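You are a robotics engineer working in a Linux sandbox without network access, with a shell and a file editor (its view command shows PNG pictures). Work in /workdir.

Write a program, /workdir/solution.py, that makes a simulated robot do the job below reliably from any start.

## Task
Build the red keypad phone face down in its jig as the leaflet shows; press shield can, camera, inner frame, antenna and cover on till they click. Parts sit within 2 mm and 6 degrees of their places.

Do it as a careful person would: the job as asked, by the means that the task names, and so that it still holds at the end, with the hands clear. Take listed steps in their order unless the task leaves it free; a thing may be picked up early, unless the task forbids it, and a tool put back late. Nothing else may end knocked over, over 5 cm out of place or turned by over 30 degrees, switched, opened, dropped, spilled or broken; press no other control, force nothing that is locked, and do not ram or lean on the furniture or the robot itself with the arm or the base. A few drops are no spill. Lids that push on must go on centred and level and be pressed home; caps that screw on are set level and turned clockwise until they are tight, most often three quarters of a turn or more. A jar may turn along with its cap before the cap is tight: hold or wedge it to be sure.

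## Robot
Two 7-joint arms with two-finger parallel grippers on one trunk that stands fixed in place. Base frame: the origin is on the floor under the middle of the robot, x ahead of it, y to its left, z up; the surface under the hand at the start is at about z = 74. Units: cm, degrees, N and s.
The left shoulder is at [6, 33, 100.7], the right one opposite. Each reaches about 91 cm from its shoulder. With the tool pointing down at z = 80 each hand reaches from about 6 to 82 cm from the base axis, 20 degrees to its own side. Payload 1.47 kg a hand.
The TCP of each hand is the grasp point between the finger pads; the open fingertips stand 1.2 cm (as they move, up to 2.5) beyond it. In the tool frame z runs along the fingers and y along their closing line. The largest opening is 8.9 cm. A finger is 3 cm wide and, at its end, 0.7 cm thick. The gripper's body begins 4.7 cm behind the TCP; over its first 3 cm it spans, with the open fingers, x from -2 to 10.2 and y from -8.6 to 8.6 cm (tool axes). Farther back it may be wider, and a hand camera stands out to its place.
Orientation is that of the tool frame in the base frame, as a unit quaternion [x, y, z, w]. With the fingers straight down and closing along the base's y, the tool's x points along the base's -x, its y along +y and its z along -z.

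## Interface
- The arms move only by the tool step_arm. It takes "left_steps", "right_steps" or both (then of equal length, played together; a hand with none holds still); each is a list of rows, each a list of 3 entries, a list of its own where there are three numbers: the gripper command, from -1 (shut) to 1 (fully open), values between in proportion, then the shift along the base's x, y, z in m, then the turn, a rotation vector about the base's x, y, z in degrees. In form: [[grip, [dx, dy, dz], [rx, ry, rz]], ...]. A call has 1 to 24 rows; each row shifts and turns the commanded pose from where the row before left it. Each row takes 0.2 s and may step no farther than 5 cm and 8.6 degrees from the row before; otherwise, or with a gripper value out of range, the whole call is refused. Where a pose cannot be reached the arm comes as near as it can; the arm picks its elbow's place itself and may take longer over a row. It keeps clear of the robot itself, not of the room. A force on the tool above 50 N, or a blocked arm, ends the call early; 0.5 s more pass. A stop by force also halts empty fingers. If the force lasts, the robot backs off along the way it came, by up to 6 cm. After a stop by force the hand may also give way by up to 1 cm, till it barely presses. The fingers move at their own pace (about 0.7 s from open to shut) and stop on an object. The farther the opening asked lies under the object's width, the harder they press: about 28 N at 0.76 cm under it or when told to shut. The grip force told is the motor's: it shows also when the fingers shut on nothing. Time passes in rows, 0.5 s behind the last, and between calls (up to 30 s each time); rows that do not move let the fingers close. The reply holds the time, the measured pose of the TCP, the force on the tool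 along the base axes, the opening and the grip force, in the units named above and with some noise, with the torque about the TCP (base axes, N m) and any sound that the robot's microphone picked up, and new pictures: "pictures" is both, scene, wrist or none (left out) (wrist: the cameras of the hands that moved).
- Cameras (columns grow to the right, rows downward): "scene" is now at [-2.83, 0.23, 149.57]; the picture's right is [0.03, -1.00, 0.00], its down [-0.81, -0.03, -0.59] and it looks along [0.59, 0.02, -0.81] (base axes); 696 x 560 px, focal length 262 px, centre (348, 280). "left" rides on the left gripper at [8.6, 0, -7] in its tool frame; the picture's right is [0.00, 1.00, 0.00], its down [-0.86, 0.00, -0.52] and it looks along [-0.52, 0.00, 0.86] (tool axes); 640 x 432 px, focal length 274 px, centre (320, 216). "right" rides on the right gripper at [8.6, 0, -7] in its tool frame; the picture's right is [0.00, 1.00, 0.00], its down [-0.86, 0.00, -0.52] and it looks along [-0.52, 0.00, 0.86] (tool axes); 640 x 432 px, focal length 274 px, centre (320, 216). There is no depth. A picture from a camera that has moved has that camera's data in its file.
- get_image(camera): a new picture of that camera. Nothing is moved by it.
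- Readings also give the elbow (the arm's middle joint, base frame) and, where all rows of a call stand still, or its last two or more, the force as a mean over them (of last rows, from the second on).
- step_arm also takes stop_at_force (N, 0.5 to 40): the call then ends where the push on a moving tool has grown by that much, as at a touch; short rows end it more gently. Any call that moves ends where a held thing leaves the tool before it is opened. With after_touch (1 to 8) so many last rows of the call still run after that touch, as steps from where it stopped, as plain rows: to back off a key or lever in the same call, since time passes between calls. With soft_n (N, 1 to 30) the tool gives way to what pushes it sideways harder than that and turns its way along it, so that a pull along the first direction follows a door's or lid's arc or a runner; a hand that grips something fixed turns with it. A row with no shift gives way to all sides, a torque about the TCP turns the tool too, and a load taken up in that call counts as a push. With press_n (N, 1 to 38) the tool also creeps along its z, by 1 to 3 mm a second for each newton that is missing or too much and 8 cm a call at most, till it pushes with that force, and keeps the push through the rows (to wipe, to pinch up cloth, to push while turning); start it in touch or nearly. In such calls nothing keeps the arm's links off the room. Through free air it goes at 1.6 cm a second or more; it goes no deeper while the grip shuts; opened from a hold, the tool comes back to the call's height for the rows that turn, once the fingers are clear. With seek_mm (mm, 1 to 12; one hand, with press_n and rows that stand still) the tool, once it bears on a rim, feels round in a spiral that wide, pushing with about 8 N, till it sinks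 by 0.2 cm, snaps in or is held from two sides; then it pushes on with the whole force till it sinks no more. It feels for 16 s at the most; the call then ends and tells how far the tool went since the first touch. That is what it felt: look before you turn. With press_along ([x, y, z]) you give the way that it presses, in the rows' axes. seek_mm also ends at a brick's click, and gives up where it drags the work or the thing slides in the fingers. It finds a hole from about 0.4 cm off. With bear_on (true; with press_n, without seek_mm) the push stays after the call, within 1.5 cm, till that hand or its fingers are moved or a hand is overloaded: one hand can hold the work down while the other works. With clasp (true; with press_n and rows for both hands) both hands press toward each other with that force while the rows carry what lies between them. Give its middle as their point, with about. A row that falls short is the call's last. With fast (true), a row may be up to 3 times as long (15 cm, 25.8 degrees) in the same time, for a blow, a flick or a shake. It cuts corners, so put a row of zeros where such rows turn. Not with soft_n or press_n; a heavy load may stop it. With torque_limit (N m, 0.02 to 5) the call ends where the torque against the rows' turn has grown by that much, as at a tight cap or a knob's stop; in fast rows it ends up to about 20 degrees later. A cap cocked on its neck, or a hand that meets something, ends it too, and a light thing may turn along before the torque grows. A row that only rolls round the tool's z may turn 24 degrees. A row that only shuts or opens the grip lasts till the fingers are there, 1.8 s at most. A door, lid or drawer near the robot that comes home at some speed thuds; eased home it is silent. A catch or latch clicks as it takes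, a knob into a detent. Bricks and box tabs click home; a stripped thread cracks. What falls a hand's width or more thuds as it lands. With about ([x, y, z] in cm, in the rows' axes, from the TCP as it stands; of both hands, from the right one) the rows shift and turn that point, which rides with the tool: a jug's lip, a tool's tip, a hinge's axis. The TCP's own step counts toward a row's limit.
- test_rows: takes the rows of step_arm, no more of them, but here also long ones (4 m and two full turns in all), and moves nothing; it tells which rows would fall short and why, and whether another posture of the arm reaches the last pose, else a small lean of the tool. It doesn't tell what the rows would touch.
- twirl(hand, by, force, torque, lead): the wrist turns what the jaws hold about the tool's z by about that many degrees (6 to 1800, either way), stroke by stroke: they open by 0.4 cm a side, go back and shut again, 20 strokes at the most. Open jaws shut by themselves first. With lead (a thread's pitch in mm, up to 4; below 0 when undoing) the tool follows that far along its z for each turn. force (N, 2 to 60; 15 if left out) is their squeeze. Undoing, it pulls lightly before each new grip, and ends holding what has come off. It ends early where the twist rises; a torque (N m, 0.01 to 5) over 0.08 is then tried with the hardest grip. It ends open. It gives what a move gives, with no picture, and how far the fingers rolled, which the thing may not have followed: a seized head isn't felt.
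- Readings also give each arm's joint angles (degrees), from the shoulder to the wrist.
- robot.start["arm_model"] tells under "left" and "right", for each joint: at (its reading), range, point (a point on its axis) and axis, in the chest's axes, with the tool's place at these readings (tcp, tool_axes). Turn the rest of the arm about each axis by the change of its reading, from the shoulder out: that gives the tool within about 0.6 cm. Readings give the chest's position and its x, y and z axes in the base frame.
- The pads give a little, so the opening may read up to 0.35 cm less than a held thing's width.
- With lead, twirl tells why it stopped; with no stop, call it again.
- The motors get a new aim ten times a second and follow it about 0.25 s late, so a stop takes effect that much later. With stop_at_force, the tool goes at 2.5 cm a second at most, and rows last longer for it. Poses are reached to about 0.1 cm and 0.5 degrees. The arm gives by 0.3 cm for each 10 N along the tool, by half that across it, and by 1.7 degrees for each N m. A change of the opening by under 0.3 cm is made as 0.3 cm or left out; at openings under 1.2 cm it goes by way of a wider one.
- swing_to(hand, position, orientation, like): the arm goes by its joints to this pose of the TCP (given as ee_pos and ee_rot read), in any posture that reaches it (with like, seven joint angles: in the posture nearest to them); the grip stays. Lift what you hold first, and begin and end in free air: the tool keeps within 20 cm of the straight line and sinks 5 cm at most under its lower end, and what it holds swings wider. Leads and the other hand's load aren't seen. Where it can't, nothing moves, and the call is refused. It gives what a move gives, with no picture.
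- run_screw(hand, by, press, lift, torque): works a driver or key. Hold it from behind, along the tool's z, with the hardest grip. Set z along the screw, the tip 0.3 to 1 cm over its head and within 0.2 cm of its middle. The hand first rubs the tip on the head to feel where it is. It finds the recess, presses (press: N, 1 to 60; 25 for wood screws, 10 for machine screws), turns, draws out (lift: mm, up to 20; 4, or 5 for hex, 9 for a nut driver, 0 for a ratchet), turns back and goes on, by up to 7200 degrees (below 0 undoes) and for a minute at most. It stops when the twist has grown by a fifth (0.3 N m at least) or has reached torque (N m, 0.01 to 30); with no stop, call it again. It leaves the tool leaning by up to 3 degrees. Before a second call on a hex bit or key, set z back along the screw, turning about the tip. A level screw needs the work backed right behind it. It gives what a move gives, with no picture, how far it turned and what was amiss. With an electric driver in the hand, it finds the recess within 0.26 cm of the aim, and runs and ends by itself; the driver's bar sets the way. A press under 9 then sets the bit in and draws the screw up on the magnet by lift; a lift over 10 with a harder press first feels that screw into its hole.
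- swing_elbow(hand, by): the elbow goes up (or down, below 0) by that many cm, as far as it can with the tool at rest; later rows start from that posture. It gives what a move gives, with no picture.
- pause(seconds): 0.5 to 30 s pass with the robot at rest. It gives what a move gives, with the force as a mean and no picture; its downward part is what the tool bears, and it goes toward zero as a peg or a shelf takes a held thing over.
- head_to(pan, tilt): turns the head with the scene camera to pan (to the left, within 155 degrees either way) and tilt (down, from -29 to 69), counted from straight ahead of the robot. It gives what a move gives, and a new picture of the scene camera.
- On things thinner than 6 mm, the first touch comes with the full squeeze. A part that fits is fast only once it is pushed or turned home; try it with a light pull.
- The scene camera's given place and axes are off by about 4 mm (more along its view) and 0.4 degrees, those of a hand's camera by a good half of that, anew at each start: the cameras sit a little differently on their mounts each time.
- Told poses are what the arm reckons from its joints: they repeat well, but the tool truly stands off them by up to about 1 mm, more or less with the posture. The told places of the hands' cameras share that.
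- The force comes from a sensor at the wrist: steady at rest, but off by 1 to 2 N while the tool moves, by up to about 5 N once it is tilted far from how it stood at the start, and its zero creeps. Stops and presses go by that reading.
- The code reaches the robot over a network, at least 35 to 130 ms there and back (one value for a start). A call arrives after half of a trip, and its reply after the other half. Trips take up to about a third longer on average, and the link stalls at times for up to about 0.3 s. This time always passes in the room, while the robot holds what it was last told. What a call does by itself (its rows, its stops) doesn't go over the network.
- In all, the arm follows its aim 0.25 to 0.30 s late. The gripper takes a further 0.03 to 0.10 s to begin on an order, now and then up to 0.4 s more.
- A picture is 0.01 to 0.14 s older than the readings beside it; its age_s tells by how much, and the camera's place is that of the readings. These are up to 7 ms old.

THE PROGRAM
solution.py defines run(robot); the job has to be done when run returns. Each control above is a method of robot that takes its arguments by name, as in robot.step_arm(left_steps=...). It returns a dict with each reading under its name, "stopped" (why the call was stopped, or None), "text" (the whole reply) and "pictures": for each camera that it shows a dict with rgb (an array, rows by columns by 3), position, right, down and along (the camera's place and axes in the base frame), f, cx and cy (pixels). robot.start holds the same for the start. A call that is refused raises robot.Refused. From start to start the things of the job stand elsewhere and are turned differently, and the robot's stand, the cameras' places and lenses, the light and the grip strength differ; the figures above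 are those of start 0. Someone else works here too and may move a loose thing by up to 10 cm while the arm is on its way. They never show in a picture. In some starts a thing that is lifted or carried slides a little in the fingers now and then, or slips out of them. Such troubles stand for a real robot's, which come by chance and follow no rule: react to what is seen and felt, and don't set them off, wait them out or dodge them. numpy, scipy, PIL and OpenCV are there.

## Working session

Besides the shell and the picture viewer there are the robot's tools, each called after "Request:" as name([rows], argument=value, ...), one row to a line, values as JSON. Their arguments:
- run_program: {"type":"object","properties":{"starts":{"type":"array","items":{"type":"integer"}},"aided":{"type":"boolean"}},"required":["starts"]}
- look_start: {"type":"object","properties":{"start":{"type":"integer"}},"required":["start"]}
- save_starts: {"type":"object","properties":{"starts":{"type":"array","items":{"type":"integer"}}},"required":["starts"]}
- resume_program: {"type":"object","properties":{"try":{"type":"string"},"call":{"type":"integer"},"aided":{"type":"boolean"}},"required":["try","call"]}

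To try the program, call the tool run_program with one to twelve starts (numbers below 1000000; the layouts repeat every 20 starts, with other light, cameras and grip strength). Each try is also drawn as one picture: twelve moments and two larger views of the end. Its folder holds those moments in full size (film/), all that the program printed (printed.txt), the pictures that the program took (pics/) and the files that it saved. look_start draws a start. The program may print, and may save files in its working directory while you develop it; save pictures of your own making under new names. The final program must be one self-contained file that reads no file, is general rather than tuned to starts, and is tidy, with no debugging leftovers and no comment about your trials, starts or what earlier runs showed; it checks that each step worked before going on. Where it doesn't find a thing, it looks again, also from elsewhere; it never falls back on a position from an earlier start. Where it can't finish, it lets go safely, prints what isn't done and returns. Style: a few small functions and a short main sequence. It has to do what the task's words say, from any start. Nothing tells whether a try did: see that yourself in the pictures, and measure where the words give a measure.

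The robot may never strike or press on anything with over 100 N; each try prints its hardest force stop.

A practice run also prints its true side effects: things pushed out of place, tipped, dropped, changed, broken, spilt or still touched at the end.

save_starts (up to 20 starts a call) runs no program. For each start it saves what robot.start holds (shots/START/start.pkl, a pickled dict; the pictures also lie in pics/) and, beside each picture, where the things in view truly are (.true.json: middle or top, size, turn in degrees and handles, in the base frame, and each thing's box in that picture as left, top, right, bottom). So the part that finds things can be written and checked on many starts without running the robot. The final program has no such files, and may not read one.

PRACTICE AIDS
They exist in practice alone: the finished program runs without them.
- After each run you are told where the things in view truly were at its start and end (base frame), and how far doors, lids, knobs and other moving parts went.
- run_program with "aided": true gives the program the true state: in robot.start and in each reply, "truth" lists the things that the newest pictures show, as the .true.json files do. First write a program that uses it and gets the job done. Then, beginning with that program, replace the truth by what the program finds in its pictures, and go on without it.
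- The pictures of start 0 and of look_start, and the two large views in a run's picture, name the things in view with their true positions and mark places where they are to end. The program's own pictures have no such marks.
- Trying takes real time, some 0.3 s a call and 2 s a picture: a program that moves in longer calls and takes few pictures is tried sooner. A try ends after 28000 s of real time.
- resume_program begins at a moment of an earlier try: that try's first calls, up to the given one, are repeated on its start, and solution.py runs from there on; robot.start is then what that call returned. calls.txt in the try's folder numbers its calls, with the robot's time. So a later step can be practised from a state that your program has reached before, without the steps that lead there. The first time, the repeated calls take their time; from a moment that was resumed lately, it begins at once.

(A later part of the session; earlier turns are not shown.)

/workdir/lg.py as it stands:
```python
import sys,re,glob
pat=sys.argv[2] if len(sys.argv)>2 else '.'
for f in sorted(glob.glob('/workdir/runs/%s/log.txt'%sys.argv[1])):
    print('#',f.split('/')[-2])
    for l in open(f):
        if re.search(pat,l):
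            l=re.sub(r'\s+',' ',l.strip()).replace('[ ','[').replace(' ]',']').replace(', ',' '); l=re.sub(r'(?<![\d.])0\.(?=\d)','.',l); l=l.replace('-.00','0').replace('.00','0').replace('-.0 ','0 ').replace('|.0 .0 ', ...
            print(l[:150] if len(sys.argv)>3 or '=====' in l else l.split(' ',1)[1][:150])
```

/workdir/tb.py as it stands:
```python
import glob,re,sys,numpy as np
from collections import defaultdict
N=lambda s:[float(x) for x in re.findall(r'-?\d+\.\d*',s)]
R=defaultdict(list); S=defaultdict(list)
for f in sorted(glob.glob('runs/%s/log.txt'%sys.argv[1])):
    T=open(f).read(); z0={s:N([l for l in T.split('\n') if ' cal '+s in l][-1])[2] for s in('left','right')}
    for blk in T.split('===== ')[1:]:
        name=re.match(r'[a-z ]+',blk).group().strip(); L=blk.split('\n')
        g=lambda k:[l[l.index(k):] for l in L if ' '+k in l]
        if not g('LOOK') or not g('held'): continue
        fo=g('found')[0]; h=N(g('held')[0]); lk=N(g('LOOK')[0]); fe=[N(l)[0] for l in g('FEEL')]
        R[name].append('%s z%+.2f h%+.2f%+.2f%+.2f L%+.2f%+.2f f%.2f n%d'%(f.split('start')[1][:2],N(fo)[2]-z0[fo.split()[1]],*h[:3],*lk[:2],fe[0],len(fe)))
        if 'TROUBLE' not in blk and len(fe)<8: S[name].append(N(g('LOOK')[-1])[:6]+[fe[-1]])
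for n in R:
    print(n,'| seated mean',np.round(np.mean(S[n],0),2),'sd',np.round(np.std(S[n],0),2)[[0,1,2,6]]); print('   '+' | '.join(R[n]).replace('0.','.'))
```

Request:
run_program(starts=[61,62,63,64,66,67,68,70,72,73,75,79])

```text
start 61: the program ran to its end; ended at 943 s after 617 calls; force stops 0; side effects: none; picture: runs/029_start61/film.png
truly, at the start (base frame, cm): gold earpiece middle [52.0, -19.5, 75.5], turned -90.0 degrees; small screen middle [41.0, 17.5, 75.5], turned -90.0 degrees; white keymat middle [43.0, -11.5, 75.5], turned -90.0 degrees; green main board middle [54.5, 17.5, 75.5], turned -90.0 degrees; blue vibration motor middle [59.0, -19.5, 75.6], turned -90.0 degrees; yellow sim card middle [44.5, -20.0, 75.3], turned -90.0 degrees; round loudspeaker middle [52.0, -11.5, 75.5], turned -90.0 degrees; white battery pack middle [41.0, 9.0, 75.5], turned -90.0 degrees; shield can middle [59.0, -11.5, 75.2], turned -90.0 degrees; square camera middle [56.2, -26.7, 75.0], turned 30.0 degrees; grey inner frame middle [54.5, 9.0, 75.0], turned -90.0 degrees; orange antenna middle [59.0, -27.0, 75.5], turned -90.0 degrees; red battery cover middle [60.8, 29.0, 75.4], turned 78.0 degrees; blue job board middle [50.0, -1.0, 75.9], turned -90.0 degrees; red face shell middle [54.0, -1.0, 75.9], turned -90.0 degrees; keypad phone leaflet middle [80.7, -6.4, 87.3], turned -96.0 degrees
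truly, at the end (base frame, cm): red battery cover middle [54.0, -1.0, 76.4], turned -90.0 degrees; white usb lead middle [58.7, 60.3, 74.2]; white wide usb plug middle [56.6, 69.8, 74.4], turned 0.0 degrees
The phone is built.

start 62: the program ran to its end; ended at 935 s after 634 calls; force stops 0; side effects: none; picture: runs/029_start62/film.png
truly, at the start (base frame, cm): gold earpiece middle [47.0, -24.5, 75.5], turned -90.0 degrees; small screen middle [36.0, 12.5, 75.5], turned -90.0 degrees; white keymat middle [38.0, -16.5, 75.5], turned -90.0 degrees; green main board middle [49.5, 12.5, 75.5], turned -90.0 degrees; blue vibration motor middle [54.0, -24.5, 75.6], turned -90.0 degrees; yellow sim card middle [39.5, -25.0, 75.3], turned -90.0 degrees; round loudspeaker middle [47.0, -16.5, 75.5], turned -90.0 degrees; white battery pack middle [36.0, 4.0, 75.5], turned -90.0 degrees; shield can middle [54.0, -16.5, 75.2], turned -90.0 degrees; square camera middle [33.7, -8.9, 75.0], turned -37.0 degrees; grey inner frame middle [49.5, 4.0, 75.0], turned -90.0 degrees; orange antenna middle [54.0, -32.0, 75.5], turned -90.0 degrees; red battery cover middle [46.4, 26.0, 75.4], turned 180.0 degrees; red face shell middle [49.0, -6.0, 75.9], turned -90.0 degrees; blue job board middle [45.0, -6.0, 75.9], turned -90.0 degrees; keypad phone leaflet middle [73.6, 4.4, 87.3], turned -88.0 degrees
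truly, at the end (base frame, cm): red battery cover middle [49.0, -6.0, 76.4], turned -90.0 degrees; white usb lead middle [53.7, 55.3, 74.2]; white wide usb plug middle [51.6, 64.8, 74.4], turned 0.0 degrees; white small usb plug middle [55.8, 64.7, 74.4], turned 0.0 degrees
The phone is built.

start 63: the program ran to its end; ended at 388 s after 214 calls; force stops 0; side effects: none; picture: runs/029_start63/film.png
truly, at the start (base frame, cm): gold earpiece middle [42.0, -14.5, 75.5], turned -90.0 degrees; small screen middle [31.0, 22.5, 75.5], turned -90.0 degrees; white keymat middle [33.0, -6.5, 75.5], turned -90.0 degrees; green main board middle [44.5, 22.5, 75.5], turned -90.0 degrees; blue vibration motor middle [49.0, -14.5, 75.6], turned -90.0 degrees; yellow sim card middle [34.5, -15.0, 75.3], turned -90.0 degrees; round loudspeaker middle [42.0, -6.5, 75.5], turned -90.0 degrees; white battery pack middle [31.0, 14.0, 75.5], turned -90.0 degrees; shield can middle [49.0, -6.5, 75.2], turned -90.0 degrees; square camera middle [53.6, -9.6, 75.0], turned -133.0 degrees; grey inner frame middle [48.1, 14.5, 75.0], turned -102.0 degrees; orange antenna middle [49.0, -22.0, 75.5], turned -90.0 degrees; red battery cover middle [51.6, 36.4, 75.4], turned 138.0 degrees; red face shell middle [44.0, 4.0, 75.9], turned -90.0 degrees; blue job board middle [40.0, 4.0, 75.9], turned -90.0 degrees; keypad phone leaflet middle [70.9, -0.2, 87.3], turned -94.0 degrees
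truly, at the end (base frame, cm): gold earpiece middle [42.0, -14.5, 75.5], turned -90.0 degrees; small screen middle [31.0, 22.5, 75.5], turned -90.0 degrees; white keymat middle [41.1, 5.2, 75.8], turned -104.0 degrees; green main board middle [44.5, 22.5, 75.5], turned -90.0 degrees; blue vibration motor middle [49.0, -14.5, 75.6], turned -90.0 degrees; yellow sim card middle [34.5, -15.0, 75.3], turned -90.0 degrees; round loudspeaker middle [42.0, -6.5, 75.5], turned -90.0 degrees; white battery pack middle [31.0, 14.0, 75.5], turned -90.0 degrees; shield can middle [49.0, -6.5, 75.2], turned -90.0 degrees; grey inner frame middle [48.1, 14.5, 75.0], turned -102.0 degrees; red battery cover middle [51.6, 36.4, 75.4], turned 138.0 degrees; white usb lead middle [48.7, 65.3, 74.2]; white wide usb plug middle [46.6, 74.8, 74.4], turned 0.0 degrees; white small usb plug middle [50.8, 74.7, 74.4], turned 0.0 degrees
keymat: it slipped out of the fingers
keymat: it was not found
keymat: it was not found
keymat: it was not found
Stopped at the keymat: it could not be put in. Not put in: keymat, screen, earpiece, main board, shield can, camera, sim card, motor, inner frame, antenna, loudspeaker, battery, cover

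start 64: the program ran to its end; ended at 885 s after 587 calls; force stops 0; side effects: none; picture: runs/029_start64/film.png
truly, at the start (base frame, cm): gold earpiece middle [42.0, -9.5, 75.5], turned -90.0 degrees; small screen middle [31.0, 27.5, 75.5], turned -90.0 degrees; white keymat middle [33.0, -1.5, 75.5], turned -90.0 degrees; green main board middle [44.5, 27.5, 75.5], turned -90.0 degrees; blue vibration motor middle [49.0, -9.5, 75.6], turned -90.0 degrees; yellow sim card middle [34.5, -10.0, 75.3], turned -90.0 degrees; round loudspeaker middle [42.0, -1.5, 75.5], turned -90.0 degrees; white battery pack middle [31.0, 19.0, 75.5], turned -90.0 degrees; shield can middle [49.0, -1.5, 75.2], turned -90.0 degrees; square camera middle [26.4, -8.9, 75.0], turned -42.0 degrees; grey inner frame middle [51.7, 36.6, 75.0], turned -71.0 degrees; orange antenna middle [49.0, -17.0, 75.5], turned -90.0 degrees; red battery cover middle [33.2, 38.1, 75.4], turned -153.0 degrees; red face shell middle [44.0, 9.0, 75.9], turned -90.0 degrees; blue job board middle [40.0, 9.0, 75.9], turned -90.0 degrees; keypad phone leaflet middle [68.8, 6.2, 87.3], turned -91.0 degrees
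truly, at the end (base frame, cm): red battery cover middle [44.0, 9.0, 76.4], turned -90.0 degrees; white usb lead middle [48.7, 70.3, 74.2]; white wide usb plug middle [46.6, 79.8, 74.4], turned 0.0 degrees; white small usb plug middle [50.8, 79.7, 74.4], turned 0.0 degrees
The phone is built.

start 66: the program ran to its end; ended at 391 s after 226 calls; force stops 0; side effects: none; picture: runs/029_start66/film.png
truly, at the start (base frame, cm): gold earpiece middle [42.0, -19.5, 75.5], turned -90.0 degrees; small screen middle [31.0, 17.5, 75.5], turned -90.0 degrees; white keymat middle [33.0, -11.5, 75.5], turned -90.0 degrees; green main board middle [44.5, 17.5, 75.5], turned -90.0 degrees; blue vibration motor middle [49.0, -19.5, 75.6], turned -90.0 degrees; yellow sim card middle [34.5, -20.0, 75.3], turned -90.0 degrees; round loudspeaker middle [42.0, -11.5, 75.5], turned -90.0 degrees; white battery pack middle [31.0, 9.0, 75.5], turned -90.0 degrees; shield can middle [49.0, -11.5, 75.2], turned -90.0 degrees; grey inner frame middle [44.5, 9.0, 75.0], turned -90.0 degrees; orange antenna middle [49.0, -27.0, 75.5], turned -90.0 degrees; red battery cover middle [49.7, 30.0, 75.4], turned -144.0 degrees; red face shell middle [44.0, -1.0, 75.9], turned -90.0 degrees; blue job board middle [40.0, -1.0, 75.9], turned -90.0 degrees; keypad phone leaflet middle [67.9, -1.2, 87.3], turned -88.0 degrees
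truly, at the end (base frame, cm): small screen middle [38.2, 8.0, 75.3], turned -91.0 degrees; white keymat middle [41.1, -1.0, 75.5], turned -90.0 degrees; green main board middle [44.5, 17.5, 75.5], turned -90.0 degrees; blue vibration motor middle [49.0, -19.5, 75.6], turned -90.0 degrees; yellow sim card middle [34.5, -20.0, 75.3], turned -90.0 degrees; round loudspeaker middle [42.0, -11.5, 75.5], turned -90.0 degrees; white battery pack middle [31.0, 9.0, 75.5], turned -90.0 degrees; shield can middle [49.0, -11.5, 75.2], turned -90.0 degrees; grey inner frame middle [44.5, 9.0, 75.0], turned -90.0 degrees; red battery cover middle [49.7, 30.0, 75.4], turned -144.0 degrees; white usb lead middle [48.7, 60.3, 74.2]; white wide usb plug middle [46.6, 69.8, 74.4], turned 0.0 degrees; white small usb plug middle [50.8, 69.7, 74.4], turned 0.0 degrees
screen: it slipped out of the fingers
screen: it was not found
screen: it was not found
screen: it was not found
Stopped at the screen: it could not be put in. Not put in: screen, earpiece, main board, shield can, camera, sim card, motor, inner frame, antenna, loudspeaker, battery, cover

start 67: the program ran to its end; ended at 662 s after 440 calls; force stops 0; side effects: none; picture: runs/029_start67/film.png
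truly, at the start (base frame, cm): gold earpiece middle [42.0, -14.5, 75.5], turned -90.0 degrees; small screen middle [31.0, 22.5, 75.5], turned -90.0 degrees; white keymat middle [33.0, -6.5, 75.5], turned -90.0 degrees; green main board middle [44.5, 22.5, 75.5], turned -90.0 degrees; blue vibration motor middle [49.0, -14.5, 75.6], turned -90.0 degrees; yellow sim card middle [34.5, -15.0, 75.3], turned -90.0 degrees; round loudspeaker middle [42.0, -6.5, 75.5], turned -90.0 degrees; white battery pack middle [31.0, 14.0, 75.5], turned -90.0 degrees; shield can middle [49.0, -6.5, 75.2], turned -90.0 degrees; grey inner frame middle [48.3, 13.7, 75.0], turned -103.0 degrees; orange antenna middle [49.0, -22.0, 75.5], turned -90.0 degrees; red battery cover middle [44.6, 34.1, 75.4], turned 69.0 degrees; red face shell middle [44.0, 4.0, 75.9], turned -90.0 degrees; blue job board middle [40.0, 4.0, 75.9], turned -90.0 degrees; keypad phone leaflet middle [70.7, 1.6, 87.3], turned -98.0 degrees
truly, at the end (base frame, cm): green main board middle [43.9, 4.0, 76.0], turned -90.0 degrees; blue vibration motor middle [49.0, -14.5, 75.6], turned -90.0 degrees; yellow sim card middle [47.5, -2.0, 74.6], turned -121.0 degrees; round loudspeaker middle [42.0, -6.5, 75.5], turned -90.0 degrees; white battery pack middle [31.0, 14.0, 75.5], turned -90.0 degrees; shield can middle [40.1, 4.0, 76.1], turned -90.0 degrees; square camera middle [48.0, 4.0, 76.4], turned -90.0 degrees; grey inner frame middle [48.3, 13.7, 75.0], turned -103.0 degrees; orange antenna middle [49.0, -22.0, 75.5], turned -90.0 degrees; red battery cover middle [44.6, 34.1, 75.4], turned 69.0 degrees; white usb lead middle [48.7, 65.3, 74.2]; white wide usb plug middle [46.6, 74.8, 74.4], turned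 0.0 degrees; white small usb plug middle [50.8, 74.7, 74.4], turned 0.0 degrees
sim card: it slipped out of the fingers
sim card: the fingers missed it
sim card: the fingers missed it
sim card: the fingers missed it
Stopped at the sim card: it could not be put in. Not put in: sim card, motor, inner frame, antenna, loudspeaker, battery, cover

start 68: the program ran to its end; ended at 344 s after 217 calls; force stops 0; side effects: none; picture: runs/029_start68/film.png
truly, at the start (base frame, cm): gold earpiece middle [47.0, -24.5, 75.5], turned -90.0 degrees; small screen middle [36.0, 12.5, 75.5], turned -90.0 degrees; white keymat middle [38.0, -16.5, 75.5], turned -90.0 degrees; green main board middle [49.5, 12.5, 75.5], turned -90.0 degrees; blue vibration motor middle [54.0, -24.5, 75.6], turned -90.0 degrees; yellow sim card middle [39.5, -25.0, 75.3], turned -90.0 degrees; round loudspeaker middle [47.0, -16.5, 75.5], turned -90.0 degrees; white battery pack middle [36.0, 4.0, 75.5], turned -90.0 degrees; shield can middle [54.0, -16.5, 75.2], turned -90.0 degrees; square camera middle [28.6, -10.9, 74.8], turned -32.0 degrees; grey inner frame middle [49.5, 4.0, 75.0], turned -90.0 degrees; orange antenna middle [54.0, -32.0, 75.5], turned -90.0 degrees; red battery cover middle [54.0, 21.0, 75.4], turned 99.0 degrees; red face shell middle [49.0, -6.0, 75.9], turned -90.0 degrees; blue job board middle [45.0, -6.0, 75.9], turned -90.0 degrees; keypad phone leaflet middle [76.1, 3.5, 87.3], turned -94.0 degrees
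truly, at the end (base frame, cm): small screen middle [51.1, -5.9, 75.6], turned -91.0 degrees; white keymat middle [46.1, -5.9, 75.5], turned -90.0 degrees; green main board middle [49.5, 12.5, 75.5], turned -90.0 degrees; yellow sim card middle [39.5, -25.0, 75.3], turned -90.0 degrees; round loudspeaker middle [47.0, -16.5, 75.5], turned -90.0 degrees; white battery pack middle [36.0, 4.0, 75.5], turned -90.0 degrees; shield can middle [54.0, -16.5, 75.2], turned -90.0 degrees; square camera middle [28.1, -10.6, 74.6], turned 162.0 degrees; grey inner frame middle [49.5, 4.0, 75.0], turned -90.0 degrees; orange antenna middle [54.0, -32.0, 75.5], turned -90.0 degrees; red battery cover middle [54.0, 21.0, 75.4], turned 99.0 degrees; white usb lead middle [53.7, 55.3, 74.2]; white wide usb plug middle [51.6, 64.8, 74.4], turned 0.0 degrees; white small usb plug middle [55.8, 64.7, 74.4], turned 0.0 degrees
earpiece: it slipped out of the fingers
earpiece: the fingers missed it
earpiece: the fingers missed it
earpiece: the fingers missed it
Stopped at the earpiece: it could not be put in. Not put in: earpiece, main board, shield can, camera, sim card, motor, inner frame, antenna, loudspeaker, battery, cover

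start 70: the program ran to its end; ended at 957 s after 616 calls; force stops 0; side effects: none; picture: runs/029_start70/film.png
truly, at the start (base frame, cm): gold earpiece middle [42.0, -24.5, 75.5], turned -90.0 degrees; small screen middle [31.0, 12.5, 75.5], turned -90.0 degrees; white keymat middle [33.0, -16.5, 75.5], turned -90.0 degrees; green main board middle [44.5, 12.5, 75.5], turned -90.0 degrees; blue vibration motor middle [49.0, -24.5, 75.6], turned -90.0 degrees; yellow sim card middle [34.5, -25.0, 75.3], turned -90.0 degrees; round loudspeaker middle [42.0, -16.5, 75.5], turned -90.0 degrees; white battery pack middle [31.0, 4.0, 75.5], turned -90.0 degrees; shield can middle [49.0, -16.5, 75.2], turned -90.0 degrees; square camera middle [30.3, -26.4, 75.0], turned -162.0 degrees; grey inner frame middle [44.5, 4.0, 75.0], turned -90.0 degrees; orange antenna middle [49.0, -32.0, 75.5], turned -90.0 degrees; red battery cover middle [35.1, 21.2, 75.4], turned 81.0 degrees; red face shell middle [44.0, -6.0, 75.9], turned -90.0 degrees; blue job board middle [40.0, -6.0, 75.9], turned -90.0 degrees; keypad phone leaflet middle [70.6, 1.1, 87.3], turned -92.0 degrees
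truly, at the end (base frame, cm): red battery cover middle [44.0, -6.0, 76.4], turned -90.0 degrees; white usb lead middle [48.7, 55.3, 74.2]; white wide usb plug middle [46.6, 64.8, 74.4], turned 0.0 degrees; white small usb plug middle [50.8, 64.7, 74.4], turned 0.0 degrees
The phone is built.

start 72: the program ran to its end; ended at 1333 s after 844 calls; force stops 0; side effects: none; picture: runs/029_start72/film.png
truly, at the start (base frame, cm): gold earpiece middle [42.0, -24.5, 75.5], turned -90.0 degrees; small screen middle [31.0, 12.5, 75.5], turned -90.0 degrees; white keymat middle [33.0, -16.5, 75.5], turned -90.0 degrees; green main board middle [44.5, 12.5, 75.5], turned -90.0 degrees; blue vibration motor middle [49.0, -24.5, 75.6], turned -90.0 degrees; yellow sim card middle [34.5, -25.0, 75.3], turned -90.0 degrees; round loudspeaker middle [42.0, -16.5, 75.5], turned -90.0 degrees; white battery pack middle [31.0, 4.0, 75.5], turned -90.0 degrees; shield can middle [49.0, -16.5, 75.2], turned -90.0 degrees; square camera middle [31.3, -28.1, 75.0], turned 76.0 degrees; grey inner frame middle [44.5, 4.0, 75.0], turned -90.0 degrees; orange antenna middle [49.0, -32.0, 75.5], turned -90.0 degrees; red battery cover middle [39.1, 24.9, 75.4], turned -141.0 degrees; red face shell middle [44.0, -6.0, 75.9], turned -90.0 degrees; blue job board middle [40.0, -6.0, 75.9], turned -90.0 degrees; keypad phone leaflet middle [70.7, -11.7, 87.3], turned -90.0 degrees
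truly, at the end (base frame, cm): red battery cover middle [44.0, -6.0, 76.4], turned -90.0 degrees; white usb lead middle [48.7, 55.3, 74.2]; white wide usb plug middle [46.6, 64.8, 74.4], turned 0.0 degrees; white small usb plug middle [50.8, 64.7, 74.4], turned 0.0 degrees
battery: it did not go into its seat
battery: it did not go into its seat
The phone is built.

start 73: the program ran to its end; ended at 1011 s after 630 calls; force stops 0; side effects: none; picture: runs/029_start73/film.png
truly, at the start (base frame, cm): gold earpiece middle [47.0, -19.5, 75.5], turned -90.0 degrees; small screen middle [36.0, 17.5, 75.5], turned -90.0 degrees; white keymat middle [38.0, -11.5, 75.5], turned -90.0 degrees; green main board middle [49.5, 17.5, 75.5], turned -90.0 degrees; blue vibration motor middle [54.0, -19.5, 75.6], turned -90.0 degrees; yellow sim card middle [39.5, -20.0, 75.3], turned -90.0 degrees; round loudspeaker middle [47.0, -11.5, 75.5], turned -90.0 degrees; white battery pack middle [36.0, 9.0, 75.5], turned -90.0 degrees; shield can middle [54.0, -11.5, 75.2], turned -90.0 degrees; square camera middle [60.4, -26.1, 75.0], turned 168.0 degrees; grey inner frame middle [49.5, 9.0, 75.0], turned -90.0 degrees; orange antenna middle [54.0, -27.0, 75.5], turned -90.0 degrees; red battery cover middle [46.8, 28.8, 75.4], turned 50.0 degrees; blue job board middle [45.0, -1.0, 75.9], turned -90.0 degrees; red face shell middle [49.0, -1.0, 75.9], turned -90.0 degrees; keypad phone leaflet middle [74.5, -6.9, 87.3], turned -87.0 degrees
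truly, at the end (base frame, cm): red battery cover middle [49.1, -1.0, 76.4], turned -90.0 degrees; white usb lead middle [53.7, 60.3, 74.2]; white wide usb plug middle [51.6, 69.7, 74.4], turned 0.0 degrees; white small usb plug middle [55.8, 69.7, 74.4], turned 0.0 degrees
The phone is built.

start 75: the program ran to its end; ended at 862 s after 599 calls; force stops 0; side effects: none; picture: runs/029_start75/film.png
truly, at the start (base frame, cm): gold earpiece middle [57.0, -24.5, 75.5], turned -90.0 degrees; small screen middle [46.0, 12.5, 75.5], turned -90.0 degrees; white keymat middle [48.0, -16.5, 75.5], turned -90.0 degrees; green main board middle [59.5, 12.5, 75.5], turned -90.0 degrees; blue vibration motor middle [64.0, -24.5, 75.6], turned -90.0 degrees; yellow sim card middle [49.5, -25.0, 75.3], turned -90.0 degrees; round loudspeaker middle [57.0, -16.5, 75.5], turned -90.0 degrees; white battery pack middle [46.0, 4.0, 75.5], turned -90.0 degrees; shield can middle [64.0, -16.5, 75.2], turned -90.0 degrees; square camera middle [68.8, -17.2, 75.0], turned -45.0 degrees; grey inner frame middle [59.5, 4.0, 75.0], turned -90.0 degrees; orange antenna middle [64.0, -32.0, 75.5], turned -90.0 degrees; red battery cover middle [57.2, 23.7, 75.4], turned 71.0 degrees; blue job board middle [55.0, -6.0, 75.9], turned -90.0 degrees; red face shell middle [59.0, -6.0, 75.9], turned -90.0 degrees
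truly, at the end (base frame, cm): red battery cover middle [59.0, -6.0, 76.4], turned -90.0 degrees; white usb lead middle [63.7, 55.3, 74.2]; white wide usb plug middle [61.6, 64.8, 74.4], turned 0.0 degrees; white small usb plug middle [65.8, 64.7, 74.4], turned 0.0 degrees
The phone is built.

start 79: the program ran to its end; ended at 986 s after 633 calls; force stops 0; side effects: none; picture: runs/029_start79/film.png
truly, at the start (base frame, cm): gold earpiece middle [47.0, -19.5, 75.5], turned -90.0 degrees; small screen middle [36.0, 17.5, 75.5], turned -90.0 degrees; white keymat middle [38.0, -11.5, 75.5], turned -90.0 degrees; green main board middle [49.5, 17.5, 75.5], turned -90.0 degrees; blue vibration motor middle [54.0, -19.5, 75.6], turned -90.0 degrees; yellow sim card middle [39.5, -20.0, 75.3], turned -90.0 degrees; round loudspeaker middle [47.0, -11.5, 75.5], turned -90.0 degrees; white battery pack middle [36.0, 9.0, 75.5], turned -90.0 degrees; shield can middle [54.0, -11.5, 75.2], turned -90.0 degrees; square camera middle [51.0, -23.6, 75.0], turned 110.0 degrees; grey inner frame middle [53.2, 29.9, 75.0], turned -121.0 degrees; orange antenna middle [54.0, -27.0, 75.5], turned -90.0 degrees; red battery cover middle [33.3, 25.8, 75.4], turned -77.0 degrees; red face shell middle [49.0, -1.0, 75.9], turned -90.0 degrees; blue job board middle [45.0, -1.0, 75.9], turned -90.0 degrees; keypad phone leaflet middle [75.4, -9.4, 87.3], turned -98.0 degrees
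truly, at the end (base frame, cm): red battery cover middle [49.0, -1.0, 76.4], turned -90.0 degrees; white usb lead middle [53.7, 60.3, 74.2]; white wide usb plug middle [51.6, 69.8, 74.4], turned 0.0 degrees; white small usb plug middle [55.8, 69.7, 74.4], turned 0.0 degrees
The phone is built.
```

```bash
cd /workdir; for s in 63 66 67 68; do python lg.py "029_start$s" . 1 | tac | sed '/=====/q' | tac | cut -c1-190; echo; done
```

```text
45 ===== keymat 190
49 found left [32.86 -6.48 75.71|-.0] .94
58 gap 4.49 4.48
62 TROUBLE it slipped out of the fingers
72 found left [40.98 5.14 75.92|-15.7] .36
88 found left [40.99 5.16 75.94|-15.9] .37
108 found left [40.98 5.15 75.91|-16.0] .37
108 TROUBLE it was not found
118 found left [40.94 5.16 75.98|-15.6] .37
134 found left [40.97 5.16 75.96|-15.7] .38
154 found left [40.98 5.15 75.92|-16.7] .39
154 TROUBLE it was not found
164 found left [40.97 5.15 75.97|-16.6] .37
180 found left [40.99 5.13 75.93|-15.5] .38
200 found left [40.96 5.15 75.94|-15.4] .38
200 TROUBLE it was not found

84 ===== screen 317
90 found left [30.88 17.53 75.59|-.1] .95
102 gap 4.6 4.6
104 TROUBLE it slipped out of the fingers
136 TROUBLE it was not found
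174 found right [38.05 7.85 75.19|-3.7] .47
174 TROUBLE it was not found
184 found right [38.03 7.87 75.20|-3.4] .45
212 TROUBLE it was not found

354 ===== sim card 1132
360 found right [34.49 -14.95 75.42|.1] .93
369 gap 2.49 2.5
371 TROUBLE it slipped out of the fingers
381 found right [47.44 -1.90 74.67|-31.0] 10
383 TOUCHED [-.02 -.01 .92|-.1 .2 .2]
388 gap 1.71 2.5
388 TROUBLE the fingers missed it
398 found right [47.45 -1.88 74.66|-31.0] 10
400 TOUCHED [.05 .03 .91|0 .0 .3]
407 gap 1.68 2.5
407 TROUBLE the fingers missed it
417 found right [47.43 -1.89 74.69|-31.3] .98
419 TOUCHED [-.06 .06 .91|-.3 -.2 -.1]
426 gap 1.65 2.5
426 TROUBLE the fingers missed it

138 ===== earpiece 573
142 found right [47.15 -24.46 75.55|-.1] .88
150 gap 1.6 1.59
152 TROUBLE it slipped out of the fingers
162 found right [48.03 -22.45 74.90|-.4] 10
164 TOUCHED [.01 -.01 .82|0 .1 .2]
169 gap .76 1.59
169 TROUBLE the fingers missed it
179 found right [48.03 -22.45 74.92|-.3] 10
181 TOUCHED [0 .03 .81|.1 -.2 -.0]
186 gap .72 1.59
186 TROUBLE the fingers missed it
196 found right [48.04 -22.43 74.89|-.7] .95
198 TOUCHED [0 -.01 .83|.0 0 -.1]
203 gap .8 1.59
203 TROUBLE the fingers missed it
```

```bash
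cd /workdir && python tb.py '029*' | cut -c1-520; grep -c pop runs/029*/log.txt; grep -h -e SEEK runs/029*/log.txt
```

```text
keymat | seated mean [ 0.   -0.    0.05  0.05 -0.21  0.12  0.  ] sd [0.03 0.03 0.03 0.03]
   61 z+.39 h-.06-.01+.00 L-.00-.03 f-.04 n1 | 62 z+.40 h-.03+.07-.00 L+.01+.02 f.02 n1 | 64 z+.37 h+.05+.08+.00 L+.00+.01 f.06 n1 | 66 z+.37 h+.01+.02+.00 L-.00-.01 f-.01 n1 | 67 z+.40 h-.05-.06-.01 L+.01+.01 f.01 n1 | 68 z+.37 h-.12+.00-.04 L+.20-.01 f.15 n3 | 70 z+.40 h-.04-.04-.01 L-.00+.04 f.09 n2 | 72 z+.41 h-.03-.04-.00 L+.01-.06 f.02 n1 | 73 z+.38 h+.00+.01-.01 L+.05+.02 f.10 n2 | 75 z+.38 h-.02+.01-.02 L+.04+.01 f-.03 n1 | 79 z+.43 h-.03+.01-.01 L+.00-.01 f.00 n1
screen | seated mean [ 0.01  0.02  0.03  0.06 -0.29 -0.09  0.  ] sd [0.01 0.03 0.02 0.01]
   61 z+.24 h+.01-.01+.02 L+.02+.01 f.01 n1 | 62 z+.27 h-.12+.06+.02 L+.02-.02 f.13 n2 | 64 z+.25 h-.00+.02+.03 L+.05-.08 f.17 n2 | 67 z+.24 h+.00+.08+.02 L+.02-.08 f.12 n2 | 68 z+.23 h+.08+.03+.01 L+.02+.01 f.00 n1 | 70 z+.25 h-.10+.01+.01 L+.01+.01 f-.01 n1 | 72 z+.24 h-.08+.01+.01 L+.03-.02 f.01 n1 | 73 z+.25 h-.05+.03+.00 L+.02+.07 f.11 n2 | 75 z+.25 h+.07+.02+.00 L-.01-.05 f.12 n2 | 79 z+.25 h-.03-.00+.00 L+.00-.03 f.16 n2
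earpiece | seated mean [ 0.02  0.02 -0.01  0.26  1.79  0.36  0.  ] sd [0.03 0.01 0.06 0.01]
   61 z+.25 h+.03-.05+.00 L-.00+.03 f-.01 n1 | 62 z+.23 h-.19+.08-.01 L+.04+.00 f.02 n1 | 64 z+.30 h-.03+.03-.01 L-.00+.02 f-.01 n1 | 67 z+.24 h+.01-.01+.00 L-.00+.03 f-.01 n1 | 70 z+.24 h-.04-.01-.00 L+.01+.01 f.02 n1 | 72 z+.27 h+.01-.04-.00 L+.08+.03 f.01 n1 | 73 z+.23 h+.07+.01+.00 L-.01+.03 f.00 n1 | 75 z+.22 h+.03-.06+.00 L+.03+.04 f.00 n1 | 79 z+.27 h+.00-.01-.00 L+.04+.01 f.02 n1
main board | seated mean [-0.    0.01  0.04 -1.07  0.13 -0.02 -0.  ] sd [0.03 0.02 0.03 0.01]
   61 z+.03 h+.01+.00+.04 L+.02+.04 f-.01 n1 | 62 z+.02 h+.01+.02-.02 L-.03+.02 f.00 n1 | 64 z+.03 h-.05+.05-.01 L+.05-.02 f.01 n1 | 67 z+.02 h-.01-.04+.01 L+.01+.03 f-.00 n1 | 70 z+.01 h+.00+.03+.00 L+.01-.01 f.01 n1 | 72 z+.02 h+.01+.02+.02 L+.01+.02 f-.01 n1 | 73 z+.03 h-.02-.00+.03 L-.00+.04 f.00 n1 | 75 z+.04 h+.05+.00-.01 L-.07-.02 f.02 n1 | 79 z+.03 h-.03+.01-.03 L-.01-.02 f-.03 n1
shield can | seated mean [ 0.    0.    0.12  0.18 -0.37  0.24  0.1 ] sd [0.03 0.02 0.02 0.01]
   61 z-.02 h+.02-.00+.01 L+.01-.02 f.11 n1 | 62 z+.02 h-.01+.04-.00 L-.01+.00 f.08 n1 | 64 z-.03 h+.09+.05+.01 L-.00-.02 f.11 n1 | 67 z-.03 h+.03+.01+.00 L-.02+.01 f.11 n1 | 70 z+.01 h-.01-.01-.00 L-.03+.01 f.09 n1 | 72 z-.02 h-.01-.04+.00 L+.03+.02 f.10 n1 | 73 z-.02 h+.07-.03+.00 L+.02+.01 f.08 n1 | 75 z-.03 h+.02+.02+.00 L-.02-.02 f.12 n1 | 79 z+.00 h-.03-.04-.00 L+.06+.04 f.11 n1
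camera | seated mean [ 0.01  0.01  0.11  0.4  -1.48 -0.04  0.09] sd [0.02 0.01 0.02 0.02]
   61 z-.22 h+.06-.05-.00 L+.01+.03 f.13 n1 | 62 z-.21 h+.10+.20-.00 L-.01+.01 f.09 n1 | 64 z-.18 h+.05+.05+.00 L-.02+.02 f.12 n1 | 67 z-.15 h+.01+.07-.00 L+.01-.00 f.09 n1 | 70 z-.20 h+.01+.14-.00 L+.01+.01 f.07 n1 | 72 z-.23 h-.01+.08+.00 L+.02+.00 f.08 n1 | 73 z-.25 h-.08+.08+.00 L+.04+.01 f.10 n1 | 75 z-.17 h+.02-.01+.00 L-.01+.01 f.07 n1 | 79 z-.30 h+.04+.18-.00 L+.03+.01 f.07 n1
sim card | seated mean [-0.01  0.02  0.06  0.44 -1.26  0.25  0.01] sd [0.02 0.02 0.01 0.01]
   61 z+.06 h-.05-.01+.01 L-.03-.14 f.11 n2 | 62 z+.04 h-.05+.08+.00 L-.00-.14 f.08 n2 | 64 z+.05 h-.07+.06+.00 L-.02+.04 f.02 n1 | 70 z+.05 h-.04-.05-.00 L+.02-.03 f.00 n1 | 72 z+.12 h-.06-.03+.00 L-.01-.10 f.11 n2 | 73 z+.07 h-.06-.09+.00 L-.04+.02 f.02 n1 | 75 z+.03 h-.06+.01+.00 L+.06-.03 f.21 n2 | 79 z+.09 h-.12+.00-.00 L-.04-.01 f.10 n2
motor | seated mean [-0.03 -0.02  0.08  0.4  -1.55 -0.15  0.01] sd [0.04 0.05 0.02 0.01]
   61 z+.60 h+.09+.01-.00 L-.12-.15 f.04 n1 | 62 z+.57 h-.10-.10+.00 L-.03+.02 f.00 n1 | 64 z+.51 h-.08-.02-.00 L-.02-.03 f.01 n1 | 70 z+.54 h-.09+.04+.00 L+.03-.01 f.00 n1 | 72 z+.57 h-.07-.04-.00 L-.04-.01 f-.01 n1 | 73 z+.52 h-.08+.00+.01 L+.00+.02 f.01 n1 | 75 z+.55 h+.01-.00-.00 L+.01-.00 f.02 n1 | 79 z+.54 h-.11+.10-.01 L-.07-.03 f.02 n1
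inner frame | seated mean [-0.01  0.02  0.15  0.1  -0.01 -0.19  0.12] sd [0.07 0.06 0.07 0.01]
   61 z-.31 h-.03-.02-.01 L+.06+.11 f.13 n1 | 62 z-.35 h-.05+.04+.04 L-.07-.03 f.12 n1 | 64 z-.36 h-.11+.05+.01 L-.02-.00 f.11 n1 | 70 z-.31 h-.02-.06-.01 L-.03-.03 f.21 n2 | 72 z-.29 h+.02-.04-.01 L+.14+.07 f.12 n1 | 73 z-.29 h+.03+.02-.02 L-.01+.01 f.12 n1 | 75 z-.30 h-.09-.08+.00 L-.06+.04 f.12 n1 | 79 z-.32 h+.02+.02-.02 L-.09+.02 f.15 n1
antenna | seated mean [ 0.03 -0.03  0.14  0.59 -5.3  -0.09  0.11] sd [0.02 0.01 0.03 0.02]
   61 z+.37 h-.03+.02+.01 L+.02-.03 f.10 n1 | 62 z+.41 h+.00+.01+.01 L+.04-.02 f.10 n1 | 64 z+.38 h-.03-.02+.00 L+.06-.04 f.10 n1 | 70 z+.38 h+.00-.04-.00 L+.02-.04 f.10 n1 | 72 z+.37 h-.06-.05+.00 L+.03-.01 f.14 n1 | 73 z+.37 h-.03-.10+.00 L+.05-.02 f.12 n1 | 75 z+.34 h+.07+.04+.01 L+.03-.04 f.14 n1 | 79 z+.36 h+.02-.02+.01 L-.01-.04 f.11 n1
loudspeaker | seated mean [ 0.01 -0.   -0.02 -0.68  0.56  0.04 -0.02] sd [0.02 0.03 0.02 0.02]
   61 z+.39 h-.03-.05-.00 L-.04+.02 f-.04 n1 | 62 z+.32 h+.02+.02-.00 L-.05+.03 f.19 n2 | 64 z+.36 h+.02+.02-.00 L+.03-.00 f-.04 n1 | 70 z+.32 h-.03-.06-.00 L+.02-.04 f-.01 n1 | 72 z+.28 h+.02-.02-.00 L+.00-.05 f-.01 n1 | 73 z+.33 h-.10+.02-.00 L+.02+.02 f-.03 n1 | 75 z+.32 h+.05-.01+.00 L+.03+.02 f-.00 n1 | 79 z+.31 h+.01-.08-.00 L-.01-.00 f.00 n1
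battery | seated mean [ 0.   -0.03  0.01  0.03  0.63  0.09  0.01] sd [0.03 0.03 0.04 0.01]
   61 z+.44 h-.04-.02-.00 L+.13+.04 f.28 n3 | 62 z+.44 h-.02+.03-.01 L+.05+.03 f.22 n2 | 64 z+.42 h+.01+.08-.00 L+.02+.01 f.03 n1 | 70 z+.47 h-.06-.08-.01 L+.08+.06 f.26 n2 | 72 z+.39 h-.01+.00+.01 L-.03+.05 f.17 n21 | 73 z+.39 h-.03+.01+.01 L+.14+.04 f.31 n2 | 75 z+.41 h-.01+.03-.01 L+.05+.00 f.01 n1 | 79 z+.44 h-.08-.04-.01 L+.03-.00 f.22 n2
cover | seated mean [-0.03 -0.02  0.15  0.39 -0.4   0.38  0.16] sd [0.06 0.04 0.01 0.01]
   61 z+.70 h+.00-.04-.03 L+.01-.04 f.16 n1 | 62 z+.70 h+.02+.03-.01 L+.05+.01 f.18 n2 | 64 z+.71 h+.04+.02-.01 L-.04+.06 f.17 n1 | 70 z+.73 h-.04+.03-.01 L+.04-.04 f.19 n2 | 72 z+.73 h+.05-.04-.01 L-.02-.03 f.18 n1 | 73 z+.70 h-.09+.12-.04 L-.09+.01 f.15 n1 | 75 z+.71 h-.06-.03-.02 L+.10-.07 f.17 n1 | 79 z+.72 h+.03-.03+.03 L-.07-.04 f.15 n1
runs/029_start61/log.txt:0
runs/029_start62/log.txt:0
runs/029_start63/log.txt:0
runs/029_start64/log.txt:0
runs/029_start66/log.txt:0
runs/029_start67/log.txt:0
runs/029_start68/log.txt:0
runs/029_start70/log.txt:0
runs/029_start72/log.txt:0
runs/029_start73/log.txt:0
runs/029_start75/log.txt:0
runs/029_start79/log.txt:0
 353 SEEK [-0.2  -0.2   0.14]
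 373 SEEK [-0.   -0.31  0.08]
 368 SEEK [-0.2  -0.3   0.13]
 363 SEEK [-0.15 -0.26  0.17]
 399 SEEK [0.14 0.02 0.01]
 407 SEEK [-0.12 -0.22  0.12]
```

```bash
cd /workdir && python - <<'E'
import cv2,numpy as np,glob
fs=['029_start63/o0072*','029_start66/o0184*','029_start67/o0381*','029_start68/o0162*']
ims=[cv2.imread(glob.glob('runs/'+f)[0]) for f in fs]
a=np.vstack([np.hstack(ims[i:i+2]) for i in (0,2)])
ps=[sorted(glob.glob('runs/029_start%d/pics/*_[lr]*.png'%s),key=lambda f:int(f.split('/')[-1].split('_')[0])) for s in (67,68)]
b=np.hstack([cv2.resize(cv2.imread(p[-1]),(720,486)) for p in ps])
cv2.imwrite('v/a.png',np.vstack([a,b]))
E
cat shots/0/pics/*scene.true.json | head -c 1500; ls shots | tr '\n' ' '
```

```text
{"time_s": 0.0, "things": [{"name": "gold earpiece", "centre": [52.0, -24.5, 75.5], "size": [1.6, 0.9, 0.4], "yaw": -90.0, "tilt": 0, "foot_top_z": [75.3, 75.7]}, {"name": "small screen", "centre": [41.0, 12.5, 75.5], "size": [3.8, 4.6, 0.3], "yaw": -90.0, "tilt": 0, "foot_top_z": [75.3, 75.6], "box": [308, 295, 321, 308]}, {"name": "white keymat", "centre": [43.0, -16.5, 75.5], "size": [4.5, 4.6, 0.5], "yaw": -90.0, "tilt": 0, "foot_top_z": [75.3, 75.8], "box": [396, 293, 411, 305]}, {"name": "green main board", "centre": [54.5, 12.5, 75.5], "size": [5.0, 12.0, 0.4], "yaw": -90.0, "tilt": 0, "foot_top_z": [75.3, 75.7], "box": [310, 256, 327, 283]}, {"name": "blue vibration motor", "centre": [59.0, -24.5, 75.6], "size": [0.7, 1.5, 0.7], "yaw": -90.0, "tilt": 0, "foot_top_z": [75.3, 75.9]}, {"name": "yellow sim card", "centre": [44.5, -25.0, 75.3], "size": [2.5, 1.5, 0.1], "yaw": -90.0, "tilt": 0, "foot_top_z": [75.3, 75.4]}, {"name": "round loudspeaker", "centre": [52.0, -16.5, 75.5], "size": [2.0, 2.0, 0.4], "yaw": -90.0, "tilt": 0, "foot_top_z": [75.3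, 75.7]}, {"name": "white battery pack", "centre": [41.0, 4.0, 75.5], "size": [3.6, 5.2, 0.5], "yaw": -90.0, "tilt": 0, "foot_top_z": [75.3, 75.8], "box": [335, 295, 347, 310]}, {"name": "shield can", "centre": [59.0, -16.5, 75.2], "size": [3.0, 2.2, 0.3], "yaw": -90.0, "tilt": 0, "foot_top_z": [75.1, 75.4], "box": [395, 259, 404, 265]}, {"name": "square camera", "centre": [66.5, -22.1, 74.8], "size": [1.2, 1.2, 0.9], "yaw": 130 1 10 11 12 13 14 15 16 17 18 19 2 3 4 5 6 7 8 9 
```

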